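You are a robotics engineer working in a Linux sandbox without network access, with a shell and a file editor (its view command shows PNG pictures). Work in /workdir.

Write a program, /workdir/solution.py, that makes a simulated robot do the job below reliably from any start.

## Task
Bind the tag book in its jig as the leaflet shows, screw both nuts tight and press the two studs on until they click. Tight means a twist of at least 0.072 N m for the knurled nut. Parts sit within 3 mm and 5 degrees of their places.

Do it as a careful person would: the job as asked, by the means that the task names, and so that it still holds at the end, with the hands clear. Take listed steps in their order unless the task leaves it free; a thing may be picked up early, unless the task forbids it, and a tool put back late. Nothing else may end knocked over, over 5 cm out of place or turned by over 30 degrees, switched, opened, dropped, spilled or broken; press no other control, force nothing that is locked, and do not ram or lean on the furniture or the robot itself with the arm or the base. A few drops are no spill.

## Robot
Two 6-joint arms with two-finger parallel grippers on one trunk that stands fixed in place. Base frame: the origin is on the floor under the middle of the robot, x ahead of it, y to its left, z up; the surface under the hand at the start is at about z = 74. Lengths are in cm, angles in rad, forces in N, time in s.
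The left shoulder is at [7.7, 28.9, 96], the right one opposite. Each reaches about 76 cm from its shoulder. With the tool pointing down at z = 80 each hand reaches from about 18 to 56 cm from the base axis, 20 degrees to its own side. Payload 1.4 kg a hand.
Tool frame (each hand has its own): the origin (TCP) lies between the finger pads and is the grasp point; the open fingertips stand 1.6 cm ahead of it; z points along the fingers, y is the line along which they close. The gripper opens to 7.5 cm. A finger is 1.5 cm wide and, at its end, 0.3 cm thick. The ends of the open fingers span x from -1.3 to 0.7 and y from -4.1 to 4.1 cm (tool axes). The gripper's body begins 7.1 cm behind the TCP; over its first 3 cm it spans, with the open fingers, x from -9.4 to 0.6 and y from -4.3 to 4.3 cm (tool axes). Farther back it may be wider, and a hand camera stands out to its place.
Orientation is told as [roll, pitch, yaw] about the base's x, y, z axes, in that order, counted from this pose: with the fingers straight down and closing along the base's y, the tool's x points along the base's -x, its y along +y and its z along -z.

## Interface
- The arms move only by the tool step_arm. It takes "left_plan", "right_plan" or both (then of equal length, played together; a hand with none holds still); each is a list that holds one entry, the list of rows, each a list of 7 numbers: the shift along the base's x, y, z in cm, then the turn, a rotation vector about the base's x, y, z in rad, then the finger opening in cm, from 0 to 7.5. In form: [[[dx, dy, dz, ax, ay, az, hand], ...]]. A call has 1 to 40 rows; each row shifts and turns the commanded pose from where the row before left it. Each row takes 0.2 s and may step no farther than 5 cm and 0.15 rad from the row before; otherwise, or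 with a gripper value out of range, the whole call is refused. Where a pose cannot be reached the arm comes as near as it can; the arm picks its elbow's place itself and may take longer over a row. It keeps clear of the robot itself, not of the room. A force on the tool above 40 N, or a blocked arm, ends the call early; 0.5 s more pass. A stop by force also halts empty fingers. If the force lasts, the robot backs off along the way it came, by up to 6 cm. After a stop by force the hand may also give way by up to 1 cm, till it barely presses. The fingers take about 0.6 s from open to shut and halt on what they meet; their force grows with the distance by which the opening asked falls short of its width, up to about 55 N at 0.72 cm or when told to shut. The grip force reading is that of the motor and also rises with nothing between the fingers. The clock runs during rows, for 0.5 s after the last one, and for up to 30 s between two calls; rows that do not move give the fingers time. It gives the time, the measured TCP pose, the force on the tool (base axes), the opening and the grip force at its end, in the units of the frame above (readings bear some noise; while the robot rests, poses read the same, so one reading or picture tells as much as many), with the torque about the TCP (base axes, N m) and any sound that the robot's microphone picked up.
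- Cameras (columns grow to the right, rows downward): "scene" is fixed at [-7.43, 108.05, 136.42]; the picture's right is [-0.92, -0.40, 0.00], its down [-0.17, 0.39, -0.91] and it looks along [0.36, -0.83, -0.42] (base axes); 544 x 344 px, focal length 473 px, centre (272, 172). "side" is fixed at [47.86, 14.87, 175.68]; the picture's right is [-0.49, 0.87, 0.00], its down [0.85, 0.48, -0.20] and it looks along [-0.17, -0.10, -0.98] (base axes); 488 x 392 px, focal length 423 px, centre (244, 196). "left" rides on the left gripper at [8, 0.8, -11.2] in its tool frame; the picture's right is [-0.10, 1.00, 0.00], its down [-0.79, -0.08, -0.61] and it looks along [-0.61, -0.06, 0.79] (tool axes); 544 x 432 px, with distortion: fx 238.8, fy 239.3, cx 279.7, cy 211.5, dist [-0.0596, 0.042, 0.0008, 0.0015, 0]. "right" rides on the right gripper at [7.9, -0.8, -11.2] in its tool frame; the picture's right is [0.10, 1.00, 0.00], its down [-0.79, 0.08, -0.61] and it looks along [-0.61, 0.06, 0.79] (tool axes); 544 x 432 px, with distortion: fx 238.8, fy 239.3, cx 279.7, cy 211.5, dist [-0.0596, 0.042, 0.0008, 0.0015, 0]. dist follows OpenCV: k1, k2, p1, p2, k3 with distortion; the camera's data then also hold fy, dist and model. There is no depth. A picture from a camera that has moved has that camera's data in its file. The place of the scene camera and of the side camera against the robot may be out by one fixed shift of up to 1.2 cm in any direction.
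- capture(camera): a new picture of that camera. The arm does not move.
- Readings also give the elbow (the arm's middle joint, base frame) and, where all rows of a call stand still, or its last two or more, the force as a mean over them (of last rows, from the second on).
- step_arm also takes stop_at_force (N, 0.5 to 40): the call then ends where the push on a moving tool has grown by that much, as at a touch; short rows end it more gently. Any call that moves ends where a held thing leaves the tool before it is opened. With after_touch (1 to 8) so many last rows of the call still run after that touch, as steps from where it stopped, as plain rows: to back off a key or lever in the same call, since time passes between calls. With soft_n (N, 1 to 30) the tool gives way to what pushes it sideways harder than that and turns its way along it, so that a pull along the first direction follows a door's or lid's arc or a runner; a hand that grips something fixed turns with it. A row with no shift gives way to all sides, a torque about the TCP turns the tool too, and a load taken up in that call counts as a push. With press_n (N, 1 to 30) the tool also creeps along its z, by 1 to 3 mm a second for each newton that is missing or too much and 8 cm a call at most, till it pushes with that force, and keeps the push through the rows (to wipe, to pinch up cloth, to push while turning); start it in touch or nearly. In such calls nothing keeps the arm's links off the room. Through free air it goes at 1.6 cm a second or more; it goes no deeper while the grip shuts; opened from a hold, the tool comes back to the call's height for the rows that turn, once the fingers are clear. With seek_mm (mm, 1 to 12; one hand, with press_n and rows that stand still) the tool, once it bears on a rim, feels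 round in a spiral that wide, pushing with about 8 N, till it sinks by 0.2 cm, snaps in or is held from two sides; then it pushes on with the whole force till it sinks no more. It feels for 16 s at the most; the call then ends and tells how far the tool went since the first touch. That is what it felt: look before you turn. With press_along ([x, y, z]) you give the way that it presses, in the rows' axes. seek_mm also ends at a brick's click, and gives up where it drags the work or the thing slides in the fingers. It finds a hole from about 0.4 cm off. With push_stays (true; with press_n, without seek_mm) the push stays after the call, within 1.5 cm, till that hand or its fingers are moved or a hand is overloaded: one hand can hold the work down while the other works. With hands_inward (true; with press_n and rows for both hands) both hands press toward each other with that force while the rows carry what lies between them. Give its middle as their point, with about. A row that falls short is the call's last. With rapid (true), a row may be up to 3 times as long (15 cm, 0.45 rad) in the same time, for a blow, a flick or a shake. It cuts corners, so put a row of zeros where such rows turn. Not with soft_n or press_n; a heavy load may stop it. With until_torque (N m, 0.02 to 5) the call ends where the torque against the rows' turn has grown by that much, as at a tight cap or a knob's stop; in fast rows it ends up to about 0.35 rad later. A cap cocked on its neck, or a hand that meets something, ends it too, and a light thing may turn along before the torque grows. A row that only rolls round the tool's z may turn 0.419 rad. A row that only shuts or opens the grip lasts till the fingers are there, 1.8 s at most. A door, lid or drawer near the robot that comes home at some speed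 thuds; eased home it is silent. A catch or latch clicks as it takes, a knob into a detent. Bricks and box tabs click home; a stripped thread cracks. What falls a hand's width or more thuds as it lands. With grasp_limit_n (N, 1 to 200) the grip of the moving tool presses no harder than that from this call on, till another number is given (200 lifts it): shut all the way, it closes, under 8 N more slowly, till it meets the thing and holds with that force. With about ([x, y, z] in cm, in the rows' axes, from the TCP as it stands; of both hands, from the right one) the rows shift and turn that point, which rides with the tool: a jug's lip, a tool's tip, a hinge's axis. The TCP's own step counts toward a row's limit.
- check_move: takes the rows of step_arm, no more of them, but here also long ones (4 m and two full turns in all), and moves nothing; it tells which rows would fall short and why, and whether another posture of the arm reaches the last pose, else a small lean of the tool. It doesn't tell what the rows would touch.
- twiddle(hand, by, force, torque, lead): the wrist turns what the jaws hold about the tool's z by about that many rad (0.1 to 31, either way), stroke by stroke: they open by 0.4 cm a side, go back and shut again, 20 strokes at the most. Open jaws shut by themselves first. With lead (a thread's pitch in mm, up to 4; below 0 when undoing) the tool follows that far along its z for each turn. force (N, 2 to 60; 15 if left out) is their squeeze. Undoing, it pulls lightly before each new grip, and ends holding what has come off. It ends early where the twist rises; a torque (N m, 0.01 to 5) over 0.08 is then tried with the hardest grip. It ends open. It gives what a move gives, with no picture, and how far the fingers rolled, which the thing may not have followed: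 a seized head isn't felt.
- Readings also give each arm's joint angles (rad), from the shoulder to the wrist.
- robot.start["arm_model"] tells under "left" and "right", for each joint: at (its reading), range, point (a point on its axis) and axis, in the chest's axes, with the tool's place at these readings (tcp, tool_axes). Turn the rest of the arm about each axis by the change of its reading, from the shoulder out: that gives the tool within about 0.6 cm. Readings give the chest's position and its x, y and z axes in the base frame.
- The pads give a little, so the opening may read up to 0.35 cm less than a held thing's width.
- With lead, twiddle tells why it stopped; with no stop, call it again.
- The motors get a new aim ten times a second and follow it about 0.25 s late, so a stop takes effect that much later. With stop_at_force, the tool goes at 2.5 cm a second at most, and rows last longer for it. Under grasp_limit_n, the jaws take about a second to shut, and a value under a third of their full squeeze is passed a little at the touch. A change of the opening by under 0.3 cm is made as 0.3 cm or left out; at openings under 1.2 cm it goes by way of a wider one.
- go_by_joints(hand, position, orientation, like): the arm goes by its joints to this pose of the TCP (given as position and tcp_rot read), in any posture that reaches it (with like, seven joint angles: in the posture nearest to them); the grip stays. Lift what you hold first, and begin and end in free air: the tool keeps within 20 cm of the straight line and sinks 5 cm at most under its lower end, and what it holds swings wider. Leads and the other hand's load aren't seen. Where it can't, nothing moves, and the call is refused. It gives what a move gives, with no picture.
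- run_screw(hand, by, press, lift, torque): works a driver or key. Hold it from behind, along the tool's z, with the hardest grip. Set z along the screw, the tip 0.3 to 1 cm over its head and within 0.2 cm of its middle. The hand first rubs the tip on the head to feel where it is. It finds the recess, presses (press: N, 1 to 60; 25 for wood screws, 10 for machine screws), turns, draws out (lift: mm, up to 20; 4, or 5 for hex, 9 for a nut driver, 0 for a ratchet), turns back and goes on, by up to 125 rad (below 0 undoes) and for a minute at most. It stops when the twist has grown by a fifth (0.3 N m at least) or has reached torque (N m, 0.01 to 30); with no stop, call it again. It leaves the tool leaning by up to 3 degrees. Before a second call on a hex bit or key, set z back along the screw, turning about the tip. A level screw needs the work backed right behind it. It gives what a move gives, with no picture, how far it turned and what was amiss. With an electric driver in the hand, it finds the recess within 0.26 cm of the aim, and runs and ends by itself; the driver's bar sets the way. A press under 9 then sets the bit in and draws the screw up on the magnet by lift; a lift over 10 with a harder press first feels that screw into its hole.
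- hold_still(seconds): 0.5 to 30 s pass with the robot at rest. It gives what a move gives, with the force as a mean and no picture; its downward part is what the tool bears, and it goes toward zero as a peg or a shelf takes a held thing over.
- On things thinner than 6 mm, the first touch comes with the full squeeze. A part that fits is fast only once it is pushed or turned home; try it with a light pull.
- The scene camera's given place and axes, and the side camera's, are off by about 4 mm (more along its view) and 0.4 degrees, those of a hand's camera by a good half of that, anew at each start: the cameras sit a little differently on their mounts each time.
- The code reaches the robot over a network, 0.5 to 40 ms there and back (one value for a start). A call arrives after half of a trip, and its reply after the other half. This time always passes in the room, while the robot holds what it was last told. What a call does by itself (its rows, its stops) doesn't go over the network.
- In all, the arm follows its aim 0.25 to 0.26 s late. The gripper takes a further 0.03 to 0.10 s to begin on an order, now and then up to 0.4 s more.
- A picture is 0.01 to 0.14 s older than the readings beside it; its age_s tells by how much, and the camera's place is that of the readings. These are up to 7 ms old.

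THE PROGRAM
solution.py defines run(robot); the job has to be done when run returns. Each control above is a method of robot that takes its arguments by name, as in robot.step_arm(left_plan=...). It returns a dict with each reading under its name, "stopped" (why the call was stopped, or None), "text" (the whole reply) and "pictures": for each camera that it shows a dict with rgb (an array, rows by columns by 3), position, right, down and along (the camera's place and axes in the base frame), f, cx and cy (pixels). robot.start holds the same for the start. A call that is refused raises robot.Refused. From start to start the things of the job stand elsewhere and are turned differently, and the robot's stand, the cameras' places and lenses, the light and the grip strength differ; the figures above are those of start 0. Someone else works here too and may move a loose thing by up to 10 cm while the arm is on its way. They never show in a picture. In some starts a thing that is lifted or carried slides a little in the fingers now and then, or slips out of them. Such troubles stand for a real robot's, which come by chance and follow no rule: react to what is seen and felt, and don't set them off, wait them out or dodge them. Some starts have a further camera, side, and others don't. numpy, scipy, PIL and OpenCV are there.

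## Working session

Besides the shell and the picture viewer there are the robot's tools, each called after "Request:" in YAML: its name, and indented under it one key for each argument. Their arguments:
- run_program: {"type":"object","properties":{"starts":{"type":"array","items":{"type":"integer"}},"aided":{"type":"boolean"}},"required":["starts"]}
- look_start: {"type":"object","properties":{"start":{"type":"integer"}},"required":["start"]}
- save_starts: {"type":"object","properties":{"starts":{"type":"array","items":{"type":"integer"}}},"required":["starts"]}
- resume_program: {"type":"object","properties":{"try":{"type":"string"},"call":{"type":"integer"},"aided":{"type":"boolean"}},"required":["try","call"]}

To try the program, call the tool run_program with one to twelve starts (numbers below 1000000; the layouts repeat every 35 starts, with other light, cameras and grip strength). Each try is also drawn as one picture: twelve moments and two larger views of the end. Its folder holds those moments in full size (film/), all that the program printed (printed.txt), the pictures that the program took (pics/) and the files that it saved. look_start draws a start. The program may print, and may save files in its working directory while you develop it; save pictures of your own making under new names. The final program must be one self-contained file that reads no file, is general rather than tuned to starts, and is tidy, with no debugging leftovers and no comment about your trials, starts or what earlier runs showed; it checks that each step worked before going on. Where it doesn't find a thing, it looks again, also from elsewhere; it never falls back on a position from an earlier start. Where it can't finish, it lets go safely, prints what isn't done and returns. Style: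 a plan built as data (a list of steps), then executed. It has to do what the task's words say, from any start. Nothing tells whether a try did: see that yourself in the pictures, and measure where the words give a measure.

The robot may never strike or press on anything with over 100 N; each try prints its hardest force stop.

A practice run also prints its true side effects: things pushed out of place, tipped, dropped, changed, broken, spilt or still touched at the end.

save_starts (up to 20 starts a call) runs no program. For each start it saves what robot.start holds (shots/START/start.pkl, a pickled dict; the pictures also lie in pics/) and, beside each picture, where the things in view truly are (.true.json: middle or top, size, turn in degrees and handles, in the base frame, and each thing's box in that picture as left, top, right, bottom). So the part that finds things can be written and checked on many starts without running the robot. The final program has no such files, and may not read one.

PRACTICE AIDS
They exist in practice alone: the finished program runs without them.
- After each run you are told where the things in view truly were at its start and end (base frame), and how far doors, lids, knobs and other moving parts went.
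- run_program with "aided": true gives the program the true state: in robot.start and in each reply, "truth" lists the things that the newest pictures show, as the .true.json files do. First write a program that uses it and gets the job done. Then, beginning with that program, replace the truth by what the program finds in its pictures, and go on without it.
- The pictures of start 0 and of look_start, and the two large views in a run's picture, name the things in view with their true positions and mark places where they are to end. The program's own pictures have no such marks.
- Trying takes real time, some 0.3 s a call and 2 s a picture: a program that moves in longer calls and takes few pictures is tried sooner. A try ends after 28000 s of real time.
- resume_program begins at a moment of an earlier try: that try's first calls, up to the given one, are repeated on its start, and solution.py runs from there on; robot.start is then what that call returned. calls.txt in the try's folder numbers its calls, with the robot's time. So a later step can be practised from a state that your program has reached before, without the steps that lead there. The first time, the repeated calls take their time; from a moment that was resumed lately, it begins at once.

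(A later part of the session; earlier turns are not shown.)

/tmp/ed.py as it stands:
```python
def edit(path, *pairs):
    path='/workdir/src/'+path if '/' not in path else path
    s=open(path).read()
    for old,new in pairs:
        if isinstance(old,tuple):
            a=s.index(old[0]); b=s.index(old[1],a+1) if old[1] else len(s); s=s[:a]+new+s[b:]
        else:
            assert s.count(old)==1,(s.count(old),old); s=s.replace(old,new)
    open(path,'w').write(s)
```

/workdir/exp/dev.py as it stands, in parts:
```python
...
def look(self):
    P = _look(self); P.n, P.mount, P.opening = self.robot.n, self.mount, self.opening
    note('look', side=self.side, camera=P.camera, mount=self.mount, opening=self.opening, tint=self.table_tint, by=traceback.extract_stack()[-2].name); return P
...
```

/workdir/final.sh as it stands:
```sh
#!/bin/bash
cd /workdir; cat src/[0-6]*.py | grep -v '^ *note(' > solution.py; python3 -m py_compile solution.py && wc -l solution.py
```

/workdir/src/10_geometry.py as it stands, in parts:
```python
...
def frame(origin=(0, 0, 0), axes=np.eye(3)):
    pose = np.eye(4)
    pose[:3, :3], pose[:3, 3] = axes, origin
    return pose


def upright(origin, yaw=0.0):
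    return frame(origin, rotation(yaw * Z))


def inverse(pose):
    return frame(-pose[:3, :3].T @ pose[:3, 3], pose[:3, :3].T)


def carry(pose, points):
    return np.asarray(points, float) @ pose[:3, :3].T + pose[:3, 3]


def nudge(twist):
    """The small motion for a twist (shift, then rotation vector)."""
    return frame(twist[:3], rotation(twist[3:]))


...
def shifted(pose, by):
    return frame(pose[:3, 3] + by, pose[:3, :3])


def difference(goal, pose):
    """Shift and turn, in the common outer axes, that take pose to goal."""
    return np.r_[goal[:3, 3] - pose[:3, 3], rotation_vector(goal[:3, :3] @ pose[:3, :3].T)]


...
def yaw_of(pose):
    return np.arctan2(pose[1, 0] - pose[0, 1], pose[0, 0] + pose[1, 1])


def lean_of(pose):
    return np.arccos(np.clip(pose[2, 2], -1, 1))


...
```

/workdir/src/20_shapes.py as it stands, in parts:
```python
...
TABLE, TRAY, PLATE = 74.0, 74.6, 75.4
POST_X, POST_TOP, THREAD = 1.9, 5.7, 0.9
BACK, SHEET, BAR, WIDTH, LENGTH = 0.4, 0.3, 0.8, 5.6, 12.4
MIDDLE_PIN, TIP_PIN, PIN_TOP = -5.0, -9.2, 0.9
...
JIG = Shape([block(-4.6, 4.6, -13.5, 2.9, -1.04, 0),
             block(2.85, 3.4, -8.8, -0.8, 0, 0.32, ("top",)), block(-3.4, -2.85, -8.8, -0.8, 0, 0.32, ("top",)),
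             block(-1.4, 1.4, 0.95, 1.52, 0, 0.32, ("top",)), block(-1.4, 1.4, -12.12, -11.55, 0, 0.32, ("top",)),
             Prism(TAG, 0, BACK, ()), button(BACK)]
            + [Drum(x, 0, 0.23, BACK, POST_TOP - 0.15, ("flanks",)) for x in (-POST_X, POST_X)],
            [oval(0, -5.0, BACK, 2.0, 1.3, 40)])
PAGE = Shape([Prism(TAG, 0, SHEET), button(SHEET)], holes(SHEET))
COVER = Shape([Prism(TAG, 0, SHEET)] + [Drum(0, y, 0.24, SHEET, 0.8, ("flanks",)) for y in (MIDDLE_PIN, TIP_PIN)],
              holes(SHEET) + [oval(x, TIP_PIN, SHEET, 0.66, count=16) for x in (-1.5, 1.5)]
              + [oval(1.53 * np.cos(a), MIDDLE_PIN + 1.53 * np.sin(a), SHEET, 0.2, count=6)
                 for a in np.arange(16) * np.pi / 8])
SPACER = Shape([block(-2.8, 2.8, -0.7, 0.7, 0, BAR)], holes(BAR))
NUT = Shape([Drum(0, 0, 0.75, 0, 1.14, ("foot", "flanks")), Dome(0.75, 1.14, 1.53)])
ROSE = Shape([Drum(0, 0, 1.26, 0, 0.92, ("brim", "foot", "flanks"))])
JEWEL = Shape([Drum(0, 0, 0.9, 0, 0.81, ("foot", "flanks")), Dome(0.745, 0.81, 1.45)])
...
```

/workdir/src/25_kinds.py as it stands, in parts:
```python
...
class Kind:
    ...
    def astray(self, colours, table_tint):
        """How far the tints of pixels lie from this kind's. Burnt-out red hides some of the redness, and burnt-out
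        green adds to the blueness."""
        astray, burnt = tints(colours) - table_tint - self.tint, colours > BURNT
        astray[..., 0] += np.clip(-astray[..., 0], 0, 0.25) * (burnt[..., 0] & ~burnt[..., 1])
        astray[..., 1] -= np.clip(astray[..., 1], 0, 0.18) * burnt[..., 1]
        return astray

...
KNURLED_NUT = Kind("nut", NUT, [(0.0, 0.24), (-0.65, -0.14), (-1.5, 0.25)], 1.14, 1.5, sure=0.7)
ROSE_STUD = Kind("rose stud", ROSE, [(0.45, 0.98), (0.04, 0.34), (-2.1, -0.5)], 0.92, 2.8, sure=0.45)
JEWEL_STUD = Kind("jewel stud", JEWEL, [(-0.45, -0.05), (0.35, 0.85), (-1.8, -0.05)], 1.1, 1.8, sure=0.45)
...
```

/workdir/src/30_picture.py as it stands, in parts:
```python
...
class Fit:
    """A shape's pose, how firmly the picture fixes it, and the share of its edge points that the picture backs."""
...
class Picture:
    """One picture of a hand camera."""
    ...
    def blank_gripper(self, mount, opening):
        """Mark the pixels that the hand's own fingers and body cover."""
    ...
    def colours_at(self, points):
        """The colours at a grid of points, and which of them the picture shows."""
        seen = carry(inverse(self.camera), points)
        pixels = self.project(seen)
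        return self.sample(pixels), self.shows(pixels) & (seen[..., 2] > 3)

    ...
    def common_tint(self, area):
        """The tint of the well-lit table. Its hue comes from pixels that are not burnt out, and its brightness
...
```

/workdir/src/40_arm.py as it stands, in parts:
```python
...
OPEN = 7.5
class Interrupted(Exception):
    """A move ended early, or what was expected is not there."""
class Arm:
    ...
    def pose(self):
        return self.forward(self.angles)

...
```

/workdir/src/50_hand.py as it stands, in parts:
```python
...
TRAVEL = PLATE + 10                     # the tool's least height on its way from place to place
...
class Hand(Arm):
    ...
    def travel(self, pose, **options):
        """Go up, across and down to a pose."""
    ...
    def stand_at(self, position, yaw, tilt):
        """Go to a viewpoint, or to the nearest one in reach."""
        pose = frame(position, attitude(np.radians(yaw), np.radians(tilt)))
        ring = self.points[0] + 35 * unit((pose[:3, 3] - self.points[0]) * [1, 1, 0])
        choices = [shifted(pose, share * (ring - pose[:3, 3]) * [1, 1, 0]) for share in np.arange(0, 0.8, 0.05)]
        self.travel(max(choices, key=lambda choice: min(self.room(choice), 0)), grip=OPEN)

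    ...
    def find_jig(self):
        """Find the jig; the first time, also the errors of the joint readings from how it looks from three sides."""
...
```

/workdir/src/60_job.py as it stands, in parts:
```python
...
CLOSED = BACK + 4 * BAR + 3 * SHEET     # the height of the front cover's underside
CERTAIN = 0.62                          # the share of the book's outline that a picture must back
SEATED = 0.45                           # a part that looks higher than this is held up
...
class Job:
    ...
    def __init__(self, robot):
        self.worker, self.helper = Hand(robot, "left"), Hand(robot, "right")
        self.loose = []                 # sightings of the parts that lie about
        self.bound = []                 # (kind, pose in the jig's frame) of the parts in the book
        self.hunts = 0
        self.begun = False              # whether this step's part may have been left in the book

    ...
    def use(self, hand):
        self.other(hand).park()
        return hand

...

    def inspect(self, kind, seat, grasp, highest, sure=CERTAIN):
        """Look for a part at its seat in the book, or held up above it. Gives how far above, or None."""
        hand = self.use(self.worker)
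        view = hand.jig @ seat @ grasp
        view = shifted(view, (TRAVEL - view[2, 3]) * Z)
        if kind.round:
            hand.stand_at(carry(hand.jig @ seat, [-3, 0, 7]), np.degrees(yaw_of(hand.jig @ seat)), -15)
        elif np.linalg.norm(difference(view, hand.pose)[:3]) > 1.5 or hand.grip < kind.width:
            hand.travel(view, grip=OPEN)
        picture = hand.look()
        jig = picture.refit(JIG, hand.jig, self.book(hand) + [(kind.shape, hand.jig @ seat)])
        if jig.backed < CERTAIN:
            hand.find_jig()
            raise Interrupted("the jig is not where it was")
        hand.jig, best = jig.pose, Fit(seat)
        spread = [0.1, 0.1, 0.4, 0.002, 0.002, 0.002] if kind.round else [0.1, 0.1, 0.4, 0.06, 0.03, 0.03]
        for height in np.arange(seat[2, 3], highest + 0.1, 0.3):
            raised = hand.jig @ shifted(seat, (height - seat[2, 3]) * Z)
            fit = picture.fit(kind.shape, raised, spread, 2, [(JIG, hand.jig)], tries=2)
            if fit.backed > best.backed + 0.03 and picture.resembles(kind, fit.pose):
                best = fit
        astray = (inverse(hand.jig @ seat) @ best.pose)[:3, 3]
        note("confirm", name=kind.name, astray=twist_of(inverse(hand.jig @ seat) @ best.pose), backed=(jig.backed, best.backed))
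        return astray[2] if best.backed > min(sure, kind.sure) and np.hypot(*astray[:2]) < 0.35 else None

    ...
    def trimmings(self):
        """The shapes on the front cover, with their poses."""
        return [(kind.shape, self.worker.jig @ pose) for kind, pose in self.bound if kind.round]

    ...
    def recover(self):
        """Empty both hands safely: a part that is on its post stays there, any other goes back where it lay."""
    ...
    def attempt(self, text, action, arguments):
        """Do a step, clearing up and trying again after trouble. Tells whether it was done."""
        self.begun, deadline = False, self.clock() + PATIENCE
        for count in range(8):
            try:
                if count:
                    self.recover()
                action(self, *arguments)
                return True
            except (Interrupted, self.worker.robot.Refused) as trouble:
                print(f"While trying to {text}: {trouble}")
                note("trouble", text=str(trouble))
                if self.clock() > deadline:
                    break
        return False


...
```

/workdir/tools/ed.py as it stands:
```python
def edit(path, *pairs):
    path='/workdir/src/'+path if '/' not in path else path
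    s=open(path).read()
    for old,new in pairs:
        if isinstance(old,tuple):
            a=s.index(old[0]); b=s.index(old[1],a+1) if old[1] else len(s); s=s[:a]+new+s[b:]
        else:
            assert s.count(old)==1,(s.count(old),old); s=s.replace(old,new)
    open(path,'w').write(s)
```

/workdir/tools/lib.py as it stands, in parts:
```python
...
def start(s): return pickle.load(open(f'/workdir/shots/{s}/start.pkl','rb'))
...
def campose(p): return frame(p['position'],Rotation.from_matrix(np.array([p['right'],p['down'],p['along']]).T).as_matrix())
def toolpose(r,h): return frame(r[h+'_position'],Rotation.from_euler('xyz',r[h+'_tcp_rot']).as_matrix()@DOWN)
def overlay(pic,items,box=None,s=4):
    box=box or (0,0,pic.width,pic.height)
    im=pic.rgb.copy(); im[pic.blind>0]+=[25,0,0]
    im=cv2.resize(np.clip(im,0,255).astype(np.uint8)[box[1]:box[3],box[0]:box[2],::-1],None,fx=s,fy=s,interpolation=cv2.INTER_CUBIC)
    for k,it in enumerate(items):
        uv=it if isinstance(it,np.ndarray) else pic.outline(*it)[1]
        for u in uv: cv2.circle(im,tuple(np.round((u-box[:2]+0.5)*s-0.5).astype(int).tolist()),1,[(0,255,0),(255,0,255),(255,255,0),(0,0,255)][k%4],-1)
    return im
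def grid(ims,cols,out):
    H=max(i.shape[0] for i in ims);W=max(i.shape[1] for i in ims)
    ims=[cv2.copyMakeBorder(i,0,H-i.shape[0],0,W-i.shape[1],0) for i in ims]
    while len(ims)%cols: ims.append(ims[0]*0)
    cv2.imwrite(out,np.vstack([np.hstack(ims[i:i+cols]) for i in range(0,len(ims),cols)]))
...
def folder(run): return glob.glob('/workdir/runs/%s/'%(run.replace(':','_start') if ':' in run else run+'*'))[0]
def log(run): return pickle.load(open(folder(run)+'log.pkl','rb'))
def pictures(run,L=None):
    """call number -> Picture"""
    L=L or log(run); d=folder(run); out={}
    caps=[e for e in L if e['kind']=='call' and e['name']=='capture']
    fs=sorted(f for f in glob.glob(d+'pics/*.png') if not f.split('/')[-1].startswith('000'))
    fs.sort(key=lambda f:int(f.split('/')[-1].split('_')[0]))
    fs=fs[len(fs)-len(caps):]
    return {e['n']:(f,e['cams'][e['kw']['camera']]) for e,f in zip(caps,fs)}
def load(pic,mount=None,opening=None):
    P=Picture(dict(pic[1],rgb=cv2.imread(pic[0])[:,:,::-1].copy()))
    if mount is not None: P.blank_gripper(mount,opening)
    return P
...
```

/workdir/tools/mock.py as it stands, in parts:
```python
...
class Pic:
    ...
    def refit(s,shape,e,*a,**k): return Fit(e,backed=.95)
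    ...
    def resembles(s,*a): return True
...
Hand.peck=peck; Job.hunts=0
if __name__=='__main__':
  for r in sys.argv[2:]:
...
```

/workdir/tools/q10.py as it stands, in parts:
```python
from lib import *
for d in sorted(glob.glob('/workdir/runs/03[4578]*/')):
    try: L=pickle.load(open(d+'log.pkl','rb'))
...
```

View /tmp/j.png

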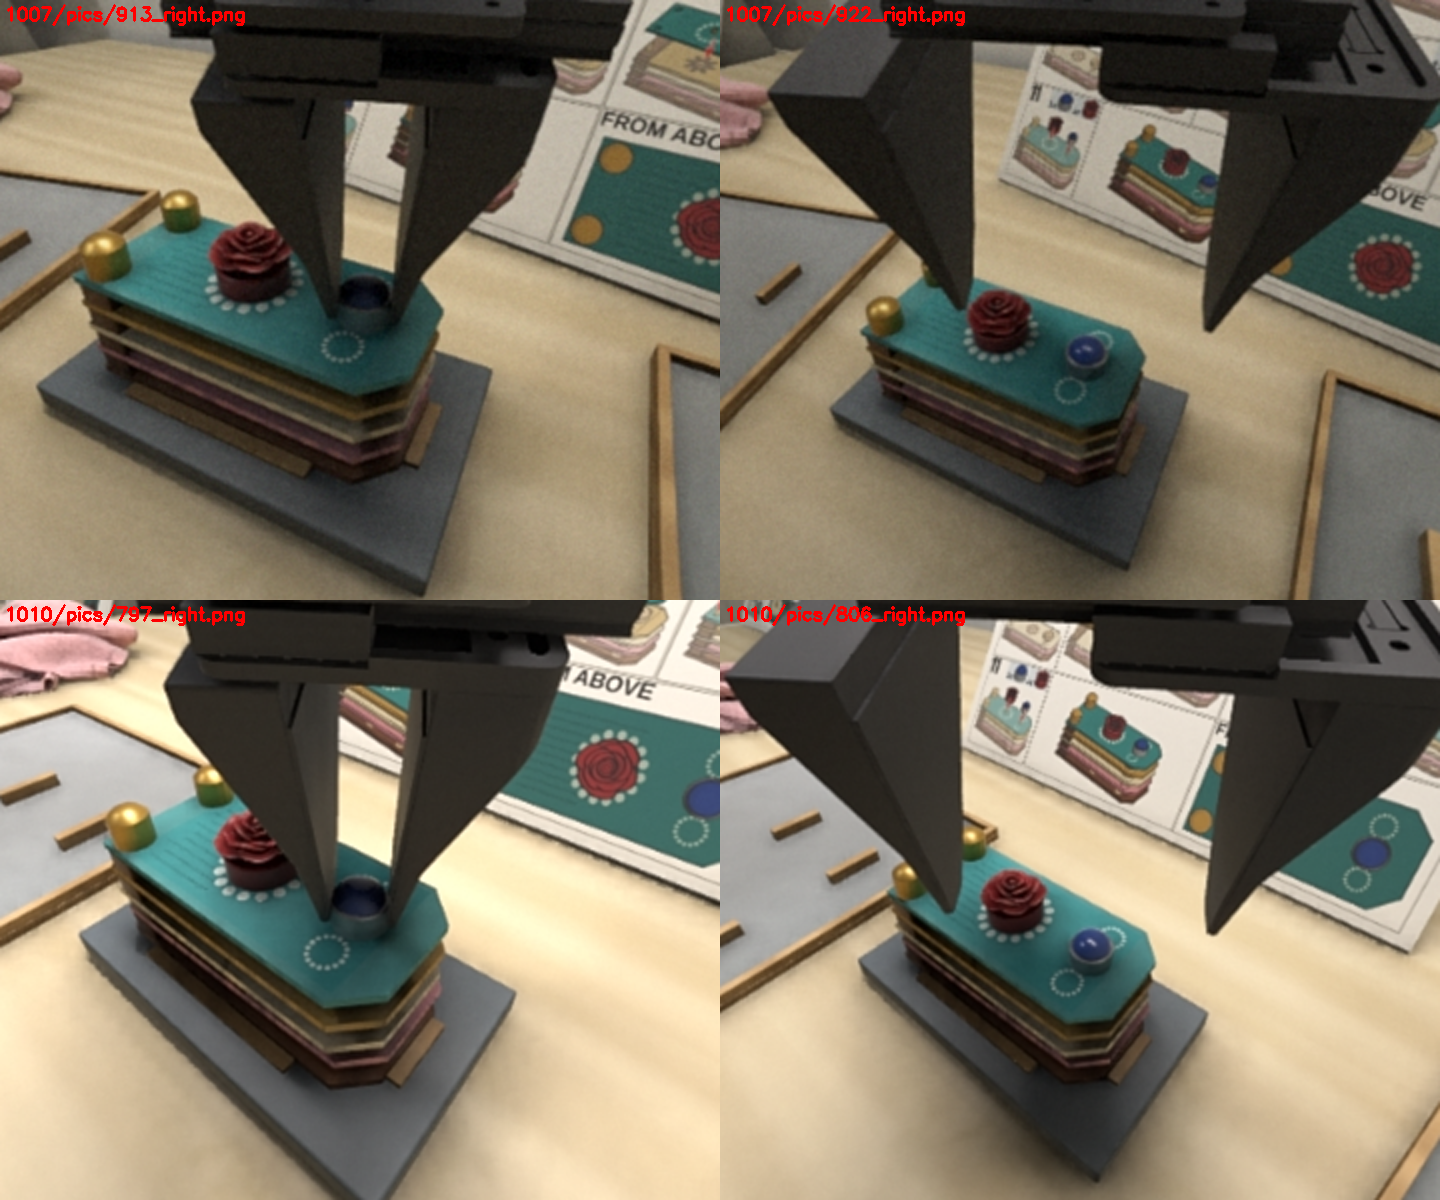

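```bash
cd /workdir/tools && cat > r1.py <<'EOF'
from lib import *
def pic(f):
    d=json.load(open(f.replace('.png','.json'))); d['rgb']=cv2.imread(f)[:,:,::-1].copy(); return d
def caps(run):
    d=folder(run); c=[l.split() for l in open(d+'calls.txt') if l.split()[-1:]==['capture']]
    fs=sorted((f for f in glob.glob(d+'pics/*.png') if not f.split('/')[-1].startswith('000')),key=lambda f:int(f.split('/')[-1].split('_')[0]))
    return list(zip(c,fs[len(fs)-len(c):]))
S=start(3)
def mount(side): return inverse(toolpose(S,side))@campose(S['pictures'][side])
def tint(run,side):
    f=[f for c,f in caps(run) if side in f.split('/')[-1]][0]; d=pic(f); P=Picture(d,campose(d)); P.blank_gripper(mount(side),7.5); return P.common_tint((28,64,-48,48))
STACK=[(SPACER,0.4),(PAGE,1.2),(SPACER,1.5),(PAGE,2.3),(SPACER,2.6),(PAGE,3.4),(SPACER,3.7),(COVER,4.5)]
def scene(run,f,xy,n=8):
    side='left' if 'left' in f.split('/')[-1] else 'right'; d=pic(f); P=Picture(d,campose(d)); P.blank_gripper(mount(side),7.5); P.table_tint=tint(run,side)
    jig=upright([xy[0],xy[1]+5.3,PLATE]); book=lambda j:[(s,j@frame(z*Z)) for s,z in STACK[:n]]
    best=None
    for k in range(3):
        fit=P.fit(JIG,jig,[2,2,2,.08,.08,.08],30 if k==0 else 8,book(jig),tries=40); jig=fit.pose
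    return P,fit,book
if __name__=='__main__':
  for run,name,xy in (('039:1010','806_right',(47,1)),('039:1010','812_right',(47,1)),('039:1007','922_right',(52,-9))):
    P,fit,book=scene(run,folder(run)+'pics/'+name+'.png',xy); print(run,name,'jig %.2f'%fit.backed,'tint',P.table_tint)
    seat=frame([0,TIP_PIN,CLOSED+SHEET]); kind=JEWEL_STUD
    for h in (0,.3,.6):
        f=P.fit(JEWEL,fit.pose@shifted(seat,h*Z),[.1,.1,.4,.002,.002,.002],2,[(JIG,fit.pose)],tries=2)
        col,sh=(r[0] for r in P.colours_at(carry(f.pose,kind.face)[None]))
        print('  ',h,'%.2f'%f.backed,(inverse(fit.pose@seat)@f.pose)[:3,3],P.resembles(kind,f.pose),np.median(kind.astray(col[sh],P.table_tint),axis=0),kind.leeway,sh.mean())
EOF
python3 r1.py
```

```text
039:1010 806_right jig 0.87 tint [ 0.097 -0.197  5.378]
   0 0.22 [ 0.051 -0.04  -0.028] False [-0.171 -0.367 -0.176] [0.2   0.25  0.875] 1.0
   0.3 0.22 [ 0.086 -0.121  0.223] False [-0.166 -0.343 -0.056] [0.2   0.25  0.875] 1.0
   0.6 0.22 [-0.   -0.02  0.47] False [-0.409 -0.394  0.018] [0.2   0.25  0.875] 1.0
039:1010 812_right jig 0.80 tint [ 0.097 -0.197  5.378]
   0 0.95 [ 0.077 -0.084  0.058] True [-0.057  0.023  0.124] [0.2   0.25  0.875] 1.0
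   0.3 0.95 [ 0.064 -0.092  0.076] True [-0.057  0.023  0.124] [0.2   0.25  0.875] 1.0
   0.6 0.40 [ 0.055 -0.053  0.815] False [-0.341 -0.399  0.494] [0.2   0.25  0.875] 1.0
039:1007 922_right jig 0.96 tint [ 0.096 -0.209  5.276]
   0 0.88 [ 0.045 -0.063  0.088] True [-0.055  0.002 -0.223] [0.2   0.25  0.875] 1.0
   0.3 0.88 [ 0.029 -0.069  0.108] True [-0.055 -0.004 -0.217] [0.2   0.25  0.875] 1.0
   0.6 0.47 [ 0.054 -0.068  0.84 ] False [-0.293 -0.39   0.136] [0.2   0.25  0.875] 1.0
```

```bash
cd /workdir/tools && cat > r2.py <<'EOF'
from r1 import *
ims=[]
for run,name,xy in (('039:1010','806_right',(47,1)),('039:1010','812_right',(47,1))):
    P,fit,book=scene(run,folder(run)+'pics/'+name+'.png',xy); b=inverse(P.camera); j=fit.pose
    seat=frame([0,TIP_PIN,CLOSED+SHEET]); kind=JEWEL_STUD
    cov=P.refit(COVER,j@frame(CLOSED*Z),[(NUT,j@frame([x,0,CLOSED+SHEET])) for x in (-POST_X,POST_X)]+[(ROSE,j@frame([0,MIDDLE_PIN,CLOSED+SHEET])),(JEWEL,j@seat)])
    print('cover %.2f'%cov.backed,(inverse(j@seat)@cov.pose@frame([0,TIP_PIN,SHEET]))[:3,3],'jig lean',lean_of(j))
    for reach,tries,sp in ((2,2,.1),(4,2,.15),(4,6,.15),(5,8,.2)):
        f=P.fit(JEWEL,j@seat,[sp,sp,.4,.002,.002,.002],reach,[(JIG,j)],tries=tries); print(reach,tries,'%.2f'%f.backed,(inverse(j@seat)@f.pose)[:3,3],P.resembles(kind,f.pose))
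    ims.append(overlay(P,[(JIG,b@j,[(s,b@p) for s,p in book(j)]),(JEWEL,b@j@seat,[]),(COVER,b@j@frame(CLOSED*Z),[])],(205,45,395,235),4)[::-1,::-1].copy())
grid(ims,2,'/tmp/j.png')
EOF
python3 r2.py
```

```text
cover 0.77 [ 1.28   0.261 -0.769] jig lean 0.054805961533294055
2 2 0.22 [ 0.051 -0.04  -0.028] False
4 2 0.26 [ 0.164 -0.265 -0.055] False
4 6 0.33 [ 0.408 -0.482 -0.17 ] True
5 8 0.64 [ 0.608 -0.512  0.299] True
cover 0.98 [ 0.01  -0.049  0.104] jig lean 0.04834534873475392
2 2 0.95 [ 0.077 -0.084  0.058] True
4 2 0.95 [ 0.092 -0.076  0.04 ] True
4 6 0.95 [ 0.092 -0.076  0.04 ] True
5 8 0.95 [ 0.101 -0.071  0.029] True
```

View /tmp/j.png

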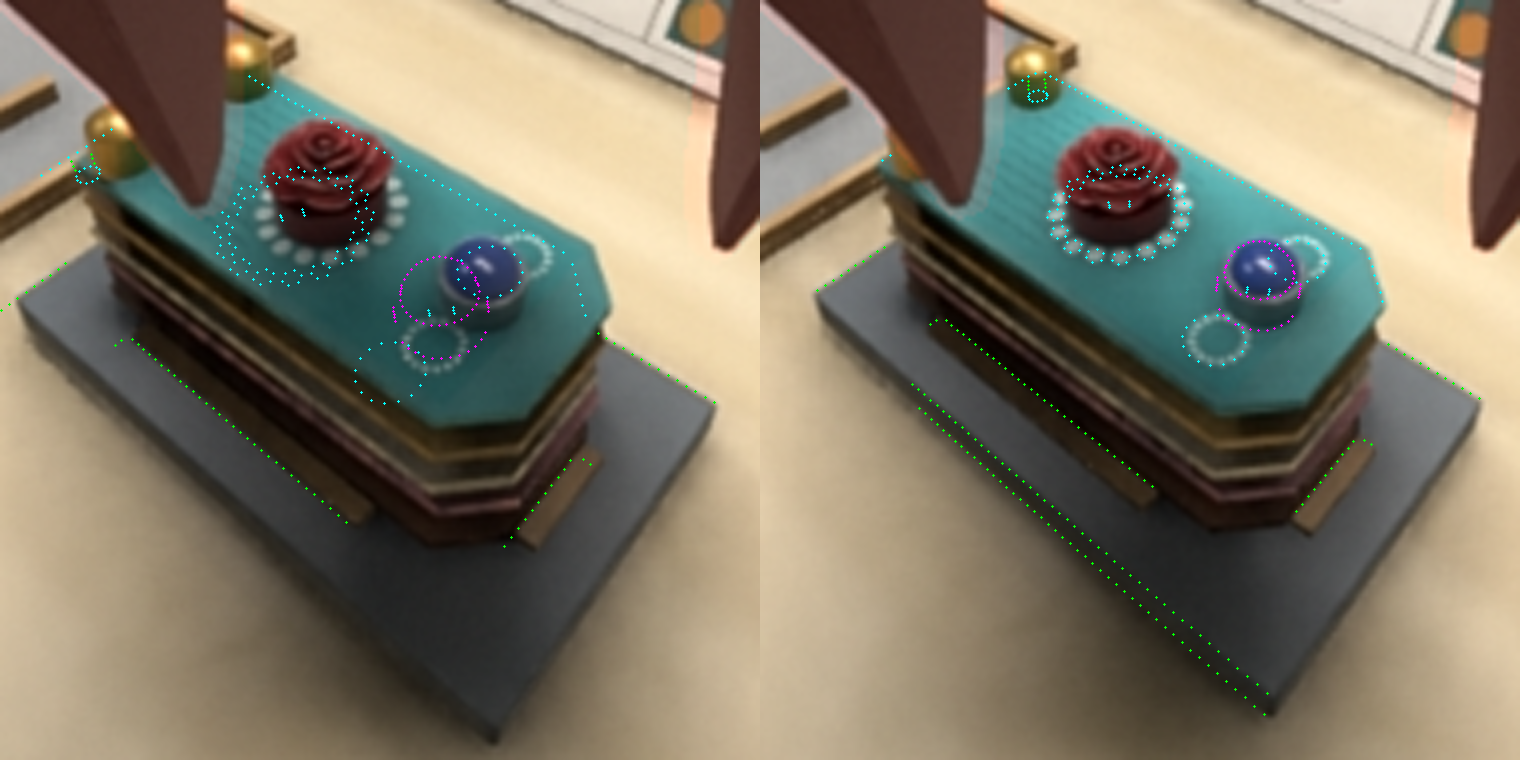

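```bash
cd /workdir/tools && cat > r3.py <<'EOF'
from lib import *
KIND={'NUT':KNURLED_NUT,'ROSE':ROSE_STUD,'JEWEL':JEWEL_STUD}
def judge(P,kind,jig,seat,reach=2,tries=2):
    best=Fit(seat)
    for h in (0,.3,.6):
        f=P.fit(kind.shape,jig@shifted(seat,h*Z),[.1,.1,.4,.002,.002,.002],reach,[(JIG,jig)],tries=tries)
        if f.backed>best.backed+.03 and P.resembles(kind,f.pose): best=f
    a=(inverse(jig@seat)@best.pose)[:3,3]; return best.backed,np.hypot(*a[:2]),a[2]
rows=[]
runs=sorted(d.split('/')[-2].replace('_start',':') for d in glob.glob('/workdir/runs/03[4578]*/'))[int(sys.argv[1])::2]
for run in runs:
    L=log(run); pics=pictures(run,L); seen=set()
    fits=[e for e in L if e['kind']=='fit' and e['by'][-1] in('inspect','confirm')]
    tints_={e['n']:e['tint'] for e in L if e['kind']=='look'}
    for e in fits:
        if e['shape']!='JIG' or e['n'] in seen: continue
        seen.add(e['n']); name,pose=e['others'][-1]
        if name not in KIND: continue
        P=load(pics[e['n']],e['mount'],e['opening']); P.table_tint=tints_[e['n']]
        others=[(globals()[a],b) for a,b in e['others']]; seat=inverse(e['guess'])@pose
        j=P.refit(JIG,e['guess'],others)
        c=P.refit(COVER,e['guess']@frame(CLOSED*Z),[o for o,(a,_) in zip(others,e['others']) if a in KIND])
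        r=(run,e['n'],name,j.backed,*judge(P,KIND[name],j.pose,seat),c.backed,*judge(P,KIND[name],c.pose@frame(-CLOSED*Z),seat),np.linalg.norm((c.pose@frame(-CLOSED*Z)@seat-e['guess']@seat)[:3,3]))
        rows.append(r)
pickle.dump(rows,open('/tmp/r3_%s.pkl'%sys.argv[1],'wb'))
EOF
(timeout 500 python3 r3.py 0 & timeout 500 python3 r3.py 1; wait); python3 - <<'EOF'
import pickle,numpy as np
np.set_printoptions(linewidth=200,suppress=True,precision=2)
R=pickle.load(open('/tmp/r3_0.pkl','rb'))+pickle.load(open('/tmp/r3_1.pkl','rb'))
print('cols: jig, part, xy, z | cover, part, xy, z | moved')
for n in ('NUT','ROSE','JEWEL'):
    A=np.array([r[3:] for r in R if r[2]==n]); print(n,len(A)); print(np.percentile(A,[0,10,50,90,100],axis=0))
for r in R:
    if r[7]<.72 or r[8]<.62 or r[9]>.2 or abs(r[10])>.3: print(r[:3],np.array(r[3:]))
EOF
```

```text
cols: jig, part, xy, z | cover, part, xy, z | moved
NUT 65
[[ 0.9   0.    0.01 -0.05  0.84  0.    0.   -0.13  0.06]
 [ 0.93  0.89  0.02 -0.03  0.88  0.9   0.01 -0.11  0.09]
 [ 0.98  0.95  0.04  0.02  0.94  0.95  0.03 -0.08  0.15]
 [ 1.    0.98  0.06  0.07  0.99  0.98  0.06 -0.04  0.24]
 [ 1.    1.    9.76 12.93  1.    0.98  9.76 12.88  0.38]]
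ROSE 33
[[ 0.84  0.    0.   -0.01  0.81  0.    0.01 -0.06  0.08]
 [ 0.91  0.62  0.01  0.03  0.85  0.59  0.02 -0.04  0.09]
 [ 0.97  0.8   0.02  0.07  0.9   0.79  0.05 -0.    0.19]
 [ 0.99  0.9   0.08  0.16  0.92  0.9   0.07  0.08  0.32]
 [ 1.    0.95 12.81  8.93  0.95  0.93 12.53  8.96  0.5 ]]
JEWEL 32
[[ 0.8   0.83  0.    0.07  0.86  0.83  0.05 -0.02  0.02]
 [ 0.94  0.85  0.03  0.08  0.88  0.86  0.06 -0.01  0.05]
 [ 0.99  0.9   0.09  0.13  0.94  0.91  0.07  0.03  0.13]
 [ 1.    0.96  0.14  0.23  0.98  0.95  0.08  0.09  0.22]
 [ 1.    0.98  0.2   0.31  1.    0.98  0.1   0.11  0.33]]
('034:124', 521, 'NUT') [ 1.    0.    9.76 12.93  0.99  0.    9.76 12.88  0.13]
('034:137', 706, 'ROSE') [ 0.84  0.   12.81  8.93  0.9   0.   12.53  8.96  0.09]
('034:137', 817, 'ROSE') [ 0.84  0.56  0.01  0.09  0.86  0.59  0.05 -0.01  0.34]
('037:208', 776, 'ROSE') [0.97 0.53 0.   0.04 0.92 0.55 0.04 0.   0.25]
('035:148', 702, 'ROSE') [0.94 0.72 0.08 0.06 0.9  0.57 0.05 0.08 0.08]
('035:158', 868, 'ROSE') [ 0.96  0.62  0.05  0.01  0.92  0.62  0.06 -0.04  0.1 ]
('037:182', 749, 'ROSE') [0.92 0.62 0.01 0.09 0.9  0.62 0.05 0.08 0.14]
```

```bash
cd /workdir/tools && python3 - <<'EOF'
from ed import edit
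edit('60_job.py',
(("    def inspect(self, kind, seat, grasp","        spread = [0.1, 0.1, 0.4, 0.002"),
'''    def view_seat(self, kind, seat, grasp):
        """Take a picture of a seat in the book, and find what it lies on there: the jig, or else the front cover."""
        hand = self.use(self.worker)
        if kind.round:
            base, level, others = COVER, frame(CLOSED * Z), self.trimmings()
            viewpoint = carry(hand.jig @ seat, [-3, (0, 2, -2)[self.retries % 3], 7])
            hand.stand_at(viewpoint, np.degrees(yaw_of(hand.jig @ seat)), -15)
        else:
            base, level, others = JIG, frame(), self.book(hand)
            view = hand.jig @ seat @ grasp
            view = shifted(view, (TRAVEL - view[2, 3]) * Z)
            if np.linalg.norm(difference(view, hand.pose)[:3]) > 1.5 or hand.grip < kind.width:
                hand.travel(view, grip=OPEN)
        picture = hand.look()
        fit = picture.refit(base, hand.jig @ level, others + [(kind.shape, hand.jig @ seat)])
        if fit.backed < CERTAIN:
            hand.find_jig()
            raise Interrupted("the book is not where it was")
        hand.jig = fit.pose @ inverse(level)
        return picture

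    def inspect(self, kind, seat, grasp, highest, sure=CERTAIN):
        """Look for a part at its seat in the book, or held up above it. Gives how far above, or None."""
        hand, picture, best = self.worker, self.view_seat(kind, seat, grasp), Fit(seat)
'''),
("backed=(jig.backed, best.backed))","backed=(0, best.backed))"),
("""        self.hunts = 0
""","""        self.hunts = self.retries = 0   # these counts vary the places to look from
"""),
("""        for count in range(8):
            try:
                if count:
                    self.recover()
""","""        for count in range(8):
            self.retries = count
            try:
                if count:
                    self.recover()
"""))
EOF
sed -n '/def view_seat/,/def confirm/p' ../src/60_job.py; python3 - <<'EOF'
from r1 import *
a=caps('039:1009'); print([(c[0],c[1],f.split('/')[-1][:-4]) for c,f in a if 560<float(c[1])<1000])
EOF
```

```text
    def view_seat(self, kind, seat, grasp):
        """Take a picture of a seat in the book, and find what it lies on there: the jig, or else the front cover."""
        hand = self.use(self.worker)
        if kind.round:
            base, level, others = COVER, frame(CLOSED * Z), self.trimmings()
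            viewpoint = carry(hand.jig @ seat, [-3, (0, 2, -2)[self.retries % 3], 7])
            hand.stand_at(viewpoint, np.degrees(yaw_of(hand.jig @ seat)), -15)
        else:
            base, level, others = JIG, frame(), self.book(hand)
            view = hand.jig @ seat @ grasp
            view = shifted(view, (TRAVEL - view[2, 3]) * Z)
            if np.linalg.norm(difference(view, hand.pose)[:3]) > 1.5 or hand.grip < kind.width:
                hand.travel(view, grip=OPEN)
        picture = hand.look()
        fit = picture.refit(base, hand.jig @ level, others + [(kind.shape, hand.jig @ seat)])
        if fit.backed < CERTAIN:
            hand.find_jig()
            raise Interrupted("the book is not where it was")
        hand.jig = fit.pose @ inverse(level)
        return picture

    def inspect(self, kind, seat, grasp, highest, sure=CERTAIN):
        """Look for a part at its seat in the book, or held up above it. Gives how far above, or None."""
        hand, picture, best = self.worker, self.view_seat(kind, seat, grasp), Fit(seat)
        spread = [0.1, 0.1, 0.4, 0.002, 0.002, 0.002] if kind.round else [0.1, 0.1, 0.4, 0.06, 0.03, 0.03]
        for height in np.arange(seat[2, 3], highest + 0.1, 0.3):
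            raised = hand.jig @ shifted(seat, (height - seat[2, 3]) * Z)
            fit = picture.fit(kind.shape, raised, spread, 2, [(JIG, hand.jig)], tries=2)
            if fit.backed > best.backed + 0.03 and picture.resembles(kind, fit.pose):
                best = fit
        astray = (inverse(hand.jig @ seat) @ best.pose)[:3, 3]
        note("confirm", name=kind.name, astray=twist_of(inverse(hand.jig @ seat) @ best.pose), backed=(0, best.backed))
        return astray[2] if best.backed > min(sure, kind.sure) and np.hypot(*astray[:2]) < 0.35 else None

    def confirm(self, kind, seat, grasp):
[('320', '566.7', '363_right'), ('325', '582.1', '369_left'), ('330', '588.6', '374_left'), ('333', '592.0', '377_left'), ('344', '621.6', '389_right'), ('350', '630.5', '395_right'), ('353', '634.0', '398_right'), ('356', '644.5', '401_right'), ('358', '645.9', '404_right'), ('377', '673.9', '423_right'), ('382', '677.3', '428_right'), ('383', '677.4', '429_right'), ('386', '682.8', '433_right'), ('390', '688.2', '437_right'), ('393', '691.9', '440_right'), ('395', '694.9', '442_right'), ('397', '696.5', '444_right'), ('406', '712.6', '453_right'), ('422', '743.0', '470_right'), ('424', '744.4', '472_right'), ('426', '745.7', '474_right'), ('436', '765.2', '485_right'), ('444', '781.3', '493_right'), ('446', '782.5', '495_right'), ('448', '783.9', '497_right'), ('461', '807.3', '511_right'), ('463', '808.8', '513_right'), ('471', '823.3', '521_right'), ('490', '857.5', '541_right'), ('493', '865.6', '544_right'), ('501', '877.9', '552_right'), ('504', '880.4', '555_right'), ('507', '884.0', '559_right'), ('509', '887.2', '561_right'), ('511', '889.5', '563_right'), ('518', '900.3', '570_right'), ('520', '903.6', '572_right'), ('525', '910.4', '577_right')]
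```

```bash
cd /workdir/tools && cat > r4.py <<'EOF'
from r1 import *
rng=np.random.default_rng(0)
seat=frame([0,TIP_PIN,CLOSED+SHEET]); kind=JEWEL_STUD
trim=lambda j:[(NUT,j@frame([x,0,CLOSED+SHEET])) for x in (-POST_X,POST_X)]+[(ROSE,j@frame([0,MIDDLE_PIN,CLOSED+SHEET])),(JEWEL,j@seat)]
def judge(P,jig):
    best=Fit(seat)
    for h in (0,.3,.6):
        f=P.fit(kind.shape,jig@shifted(seat,h*Z),[.1,.1,.4,.002,.002,.002],2,[(JIG,jig)],tries=2)
        if f.backed>best.backed+.03 and P.resembles(kind,f.pose): best=f
    a=(inverse(jig@seat)@best.pose)[:3,3]; return best.backed>.45 and np.hypot(*a[:2])<.35 and a[2]<SEATED
for name in ('806_right','812_right'):
    run='039:1010'; P,fit,book=scene(run,folder(run)+'pics/'+name+'.png',(47,1)); j=upright([47,6.3,PLATE])
    for k in range(3): c=P.fit(COVER,j@frame(CLOSED*Z),[2,2,2,.08,.08,.08],30 if k==0 else 8,trim(j),tries=40); j=c.pose@frame(-CLOSED*Z)
    old=new=0
    for k in range(30):
        g=j@frame([0,-5.3,0])@nudge(rng.normal(size=6)*[.2,.2,.2,.015,.015,.015])@frame([0,5.3,0])
        a=P.refit(JIG,g,book(g)+trim(g)); old+=a.backed>CERTAIN and judge(P,a.pose)
        b=P.refit(COVER,g@frame(CLOSED*Z),trim(g)); new+=b.backed>CERTAIN and judge(P,b.pose@frame(-CLOSED*Z))
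    print(name,'cover %.2f'%c.backed,'seen by the jig',old,'by the cover',new,'of 30')
ims=[]
for n in ('404','423','428','429','433','437'):
    im=cv2.imread(folder('039:1009')+'pics/%s_right.png'%n)[30:290,130:430][::-1,::-1]; im=cv2.resize(im,None,fx=1.7,fy=1.7,interpolation=cv2.INTER_CUBIC); cv2.putText(im,n,(4,20),0,.6,(0,0,255),2); ims.append(im)
grid(ims,3,'/tmp/j.png')
EOF
python3 r4.py
```

```text
806_right cover 0.94 seen by the jig 5 by the cover 30 of 30
812_right cover 0.96 seen by the jig 25 by the cover 30 of 30
```

View /tmp/j.png

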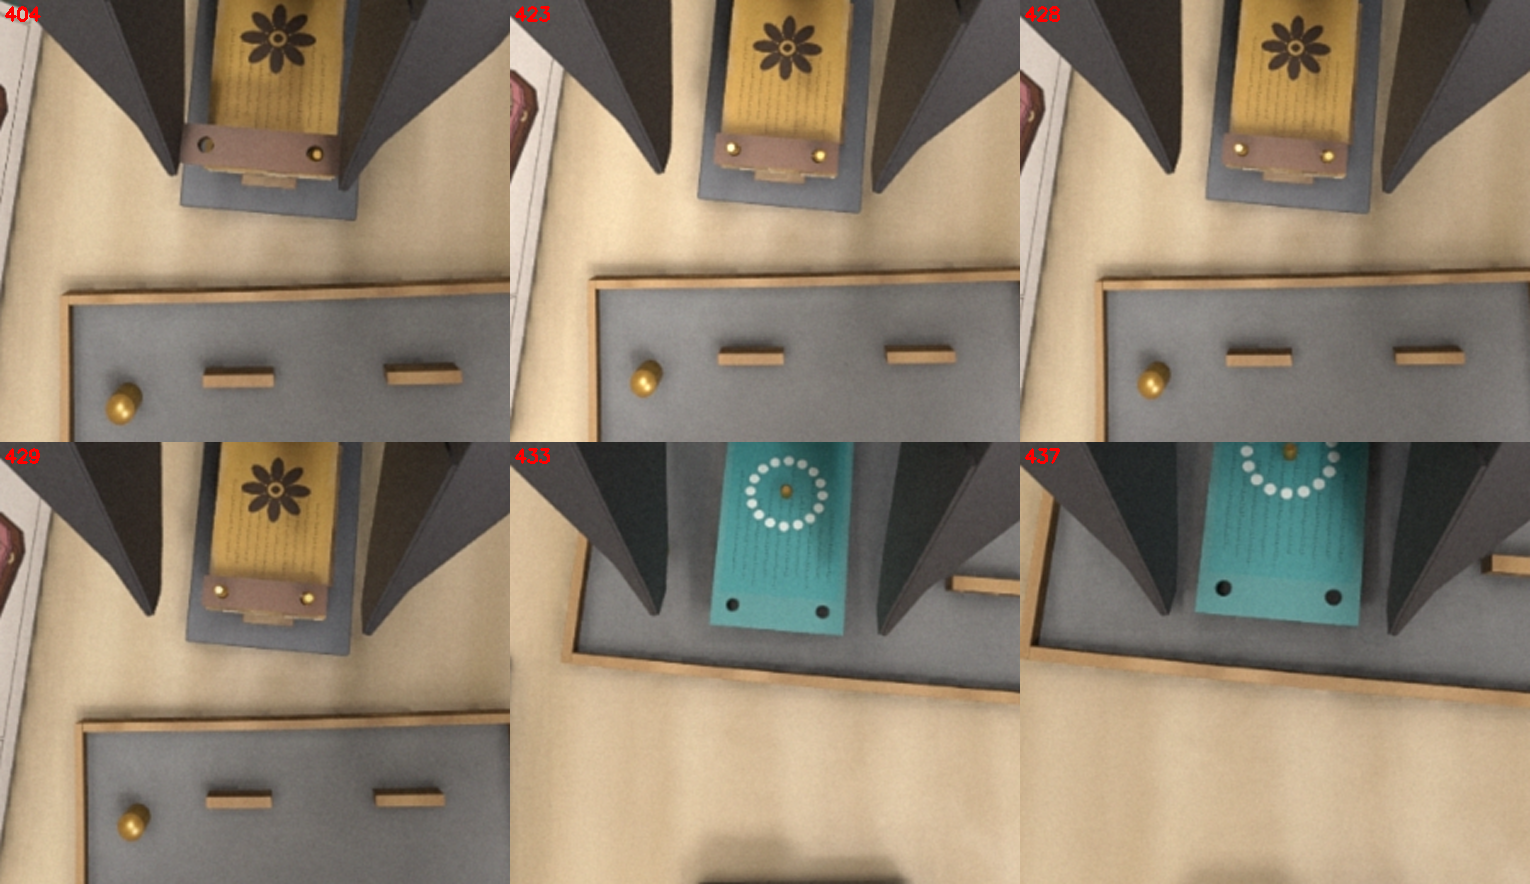

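```bash
cd /workdir; ./final.sh; awk 'length>120{print FILENAME":"FNR": "length": "$0}' solution.py; grep -n "note(\|peek" solution.py; cd tools; (timeout 200 python3 mock.py 1 037:195 037:204 > /tmp/m1.txt 2>&1 & timeout 200 python3 mock.py 1 035:143 037:201 > /tmp/m2.txt 2>&1; wait); grep -v '^limit\|^drift' /tmp/m1.txt /tmp/m2.txt | tail -n 12; diff ../old/solution039.py ../solution.py; grep -n "#" ../solution.py | cut -c1-150
```

```text
1660 solution.py
/tmp/m1.txt:ease -0.19 -0.27 left
/tmp/m1.txt:037:195 ['46l', '26l', '28l', '46l', '26l', '26l', '46l', '45l', '210l', '221l', '50r', '30r', '6r'] rows 4909 cpu 18
/tmp/m1.txt:ease -0.17 -0.46 right
/tmp/m1.txt:037:204 ['29r', '47r', '29r', '26r', '47r', '47r', '48r', '25r', '286r', '187r', '52r', '30r', '6r'] rows 5213 cpu 11
/tmp/m2.txt:ease -0.14 -0.17 left
/tmp/m2.txt:035:143 ['46l', '26l', '46l', '46l', '44l', '26l', '26l', '46l', '210l', '221l', '50r', '30r', '6r'] rows 5031 cpu 12
/tmp/m2.txt:ease -0.14 -0.90 left
/tmp/m2.txt:037:201 ['47l', '26l', '48l', '48l', '27l', '27l', '27l', '46l', '119l', '135l', '25l', '51l', '6l'] rows 4334 cpu 9
1221c1221
<         self.hunts = 0
---
>         self.hunts = self.retries = 0   # these counts vary the places to look from
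1404,1405c1404,1405
<     def inspect(self, kind, seat, grasp, highest, sure=CERTAIN):
<         """Look for a part at its seat in the book, or held up above it. Gives how far above, or None."""
---
>     def view_seat(self, kind, seat, grasp):
>         """Take a picture of a seat in the book, and find what it lies on there: the jig, or else the front cover."""
1407,1408d1406
<         view = hand.jig @ seat @ grasp
<         view = shifted(view, (TRAVEL - view[2, 3]) * Z)
1410,1412c1408,1416
<             hand.stand_at(carry(hand.jig @ seat, [-3, 0, 7]), np.degrees(yaw_of(hand.jig @ seat)), -15)
<         elif np.linalg.norm(difference(view, hand.pose)[:3]) > 1.5 or hand.grip < kind.width:
<             hand.travel(view, grip=OPEN)
---
>             base, level, others = COVER, frame(CLOSED * Z), self.trimmings()
>             viewpoint = carry(hand.jig @ seat, [-3, (0, 2, -2)[self.retries % 3], 7])
>             hand.stand_at(viewpoint, np.degrees(yaw_of(hand.jig @ seat)), -15)
>         else:
>             base, level, others = JIG, frame(), self.book(hand)
>             view = hand.jig @ seat @ grasp
>             view = shifted(view, (TRAVEL - view[2, 3]) * Z)
>             if np.linalg.norm(difference(view, hand.pose)[:3]) > 1.5 or hand.grip < kind.width:
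>                 hand.travel(view, grip=OPEN)
1414,1415c1418,1419
<         jig = picture.refit(JIG, hand.jig, self.book(hand) + [(kind.shape, hand.jig @ seat)])
<         if jig.backed < CERTAIN:
---
>         fit = picture.refit(base, hand.jig @ level, others + [(kind.shape, hand.jig @ seat)])
>         if fit.backed < CERTAIN:
1417,1418c1421,1427
<             raise Interrupted("the jig is not where it was")
<         hand.jig, best = jig.pose, Fit(seat)
---
>             raise Interrupted("the book is not where it was")
>         hand.jig = fit.pose @ inverse(level)
>         return picture
> 
>     def inspect(self, kind, seat, grasp, highest, sure=CERTAIN):
>         """Look for a part at its seat in the book, or held up above it. Gives how far above, or None."""
>         hand, picture, best = self.worker, self.view_seat(kind, seat, grasp), Fit(seat)
1612a1622
>             self.retries = count
17:# ---------------------------------------------------------------- geometry
20:DOWN = np.diag([-1.0, 1.0, -1.0])       # tool axes with the fingers straight down
94:# ---------------------------------------------------------------- shapes
95:# An edge is sampled as rows of (point, direction).
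208:# Frames: the jig's origin is on its plate midway between the posts; that of a page or bar is on its underside
209:# midway between the holes; y points from the tag's tip to its holes. Round parts have it in the middle of the foot.
241:# A finger's outline in the tool frame, y counted outward from its pad: down its back, over its tip, up its slant.
266:# ---------------------------------------------------------------- kinds of thing
268:CELL = 0.25                             # of the plan views in which things are looked for
269:SHADOW = np.array([0, 0, 0.7])          # how much lower a tint may be under the hand
270:BURNT = 248                             # a colour above this may be brighter than it shows
271:WOOD, WOOD_LEEWAY = (0.09, -0.225), (0.14, 0.11)        # the redness and blueness that the table can have
348:# ---------------------------------------------------------------- pictures
350:SURE, POSSIBLE = 0.7, 0.45      # shares of an outline that a picture must back
351:EDGE_NOISE = 0.6        # px; covers the errors that neighbouring samples share
352:WIDE, NARROW = (6, 5, 4, 3, 2.5, 2, 1.5, 1.5), (2.5, 2, 2, 1.5, 1.5)       # px searched for edges, round by round
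588:# ---------------------------------------------------------------- arms
590:MOVING = [0, 1, 3, 4, 5, 6]                             # the joints that exist, out of the seven readings
591:FRICTION = np.array([6, 3.3, 13, 10, 12, 9]) * 1e-3     # how far its aim must lead a joint to move it
592:LOADED = np.array([0, 0.49, 0, 0, 0, 0]) * 1e-3         # and how much farther for each cm that the arm is stretched
593:SAG = np.array([0, -3, -2, -1, -1, 0]) * 1e-3           # the middle of that dead band
594:BACKLASH = np.array([27, 5, 0, 0, 5, 10]) * 1e-4        # how far a link trails its motor
595:SPARE = np.array([0.1, 0.14, 0.2, 0.1, 0.1, 0.1])       # kept free at the ends of each joint's range
596:END_STOP = 0.035                                        # the arm takes no aim nearer to those ends than this
597:STRAIGHT_ELBOW = 0.5                                    # beyond this the arm's own steering is unsteady
598:STIFFNESS = np.array([100, 100, 100, 7, 7, 7])          # N m per rad of lead
599:FINEST = np.array([1, 1, 1, 1, 1.2, 3]) * 1e-3          # smaller turns are left out
601:LIFT = np.eye(6)[1]                                     # a turn of the shoulder that lowers the tool
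602:GRAIN = 0.01 * np.r_[1, 1, 1, np.radians([1, 1, 1])]    # the robot rounds each row to this
622:        self.offsets = np.zeros(6)                          # true joint angles less their readings
623:        self.shift = np.zeros(3)                            # what is then left of the error in the tool's place
624:        self.links = np.array(robot.start[side + "_joint angles"])[MOVING]      # the readings, less backlash
625:        self.wear = np.ones(6)                              # each joint's friction as a share of the usual
629:        self.owed = np.zeros(6)                             # what rounding has left out of the rows so far
630:        self.rubbing = 0.8                                  # N
834:# ---------------------------------------------------------------- grasps
835:# A grasp is the tool's pose in the frame of the part.
839:HULL = np.array([(x, y, z) for x, z in ((9.8, -9.8), (11.3, -11.8)) for y in (-3, 0, 3)]           # the camera
840:                + [(x, y, -7.1) for x in (-9.4, -4.5, 0.6) for y in (-4.3, 0, 4.3)])                # the body
877:# ---------------------------------------------------------------- hands
879:TRAVEL = PLATE + 10                     # the tool's least height on its way from place to place
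880:LOOSELY = [2, 2, 2, 0.08, 0.08, 0.08]   # how far the jig may be from where a first look puts it
881:LEVEL = [0.002] * 3                     # how far a round part may be turned from upright
882:PLACE_ERROR = 0.5                       # of the tool's place as it is read
896:        self.home = self.jig = None                         # the jig's pose as first and as last seen by this hand
898:        self.book_strain = self.table_strain = 0.0          # how far plans may eat into the joints' spare room
899:        self.load = self.held = None                        # the kind in the fingers and its pose in the tool's frame
900:        self.pinched = None                                 # that pose as the fingers shut, or after the last slip
901:        self.grasp = self.source = None                     # the grasp that was meant, and where the part lay
902:        self.engaged = False                                # whether that part is on its post or pin
910:    # ---- getting about
965:    # ---- finding the jig
1024:    # ---- taking and leaving parts
1131:    # ---- fitting a part over a post or pin
1165:# ---------------------------------------------------------------- the job
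1167:CLOSED = BACK + 4 * BAR + 3 * SHEET     # the height of the front cover's underside
1168:CERTAIN = 0.62                          # the share of the book's outline that a picture must back
1169:SEATED = 0.45                           # a part that looks higher than this is held up
1171:RELAY = np.array([-13, -6.5, TABLE - PLATE])    # where one hand lays a part down for the other, in the jig's frame
1173:              (-2, 16, -10)]            # ahead of the jig, toward the hand's own side, and the tool's tilt
1176:FREE_RUN = 5.6 * TURN                   # a nut surely turns this far before it meets the cover
1177:PATIENCE = 700                          # s; a step that has taken longer is not tried again
1219:        self.loose = []                 # sightings of the parts that lie about
1220:        self.bound = []                 # (kind, pose in the jig's frame) of the parts in the book
1221:        self.hunts = self.retries = 0   # these counts vary the places to look from
1222:        self.begun = False              # whether this step's part may have been left in the book
1266:    # ---- finding parts
1309:    # ---- fetching parts
1353:    # ---- work at the book
1451:    # ---- pages and bars
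1494:    # ---- nuts
1543:        steadying = 7 * unit(carry(hand.jig, [0, -1.5, 0]) - centre - Z)         # holds the book down in its jig
1559:    # ---- studs
1598:    # ---- trouble
```

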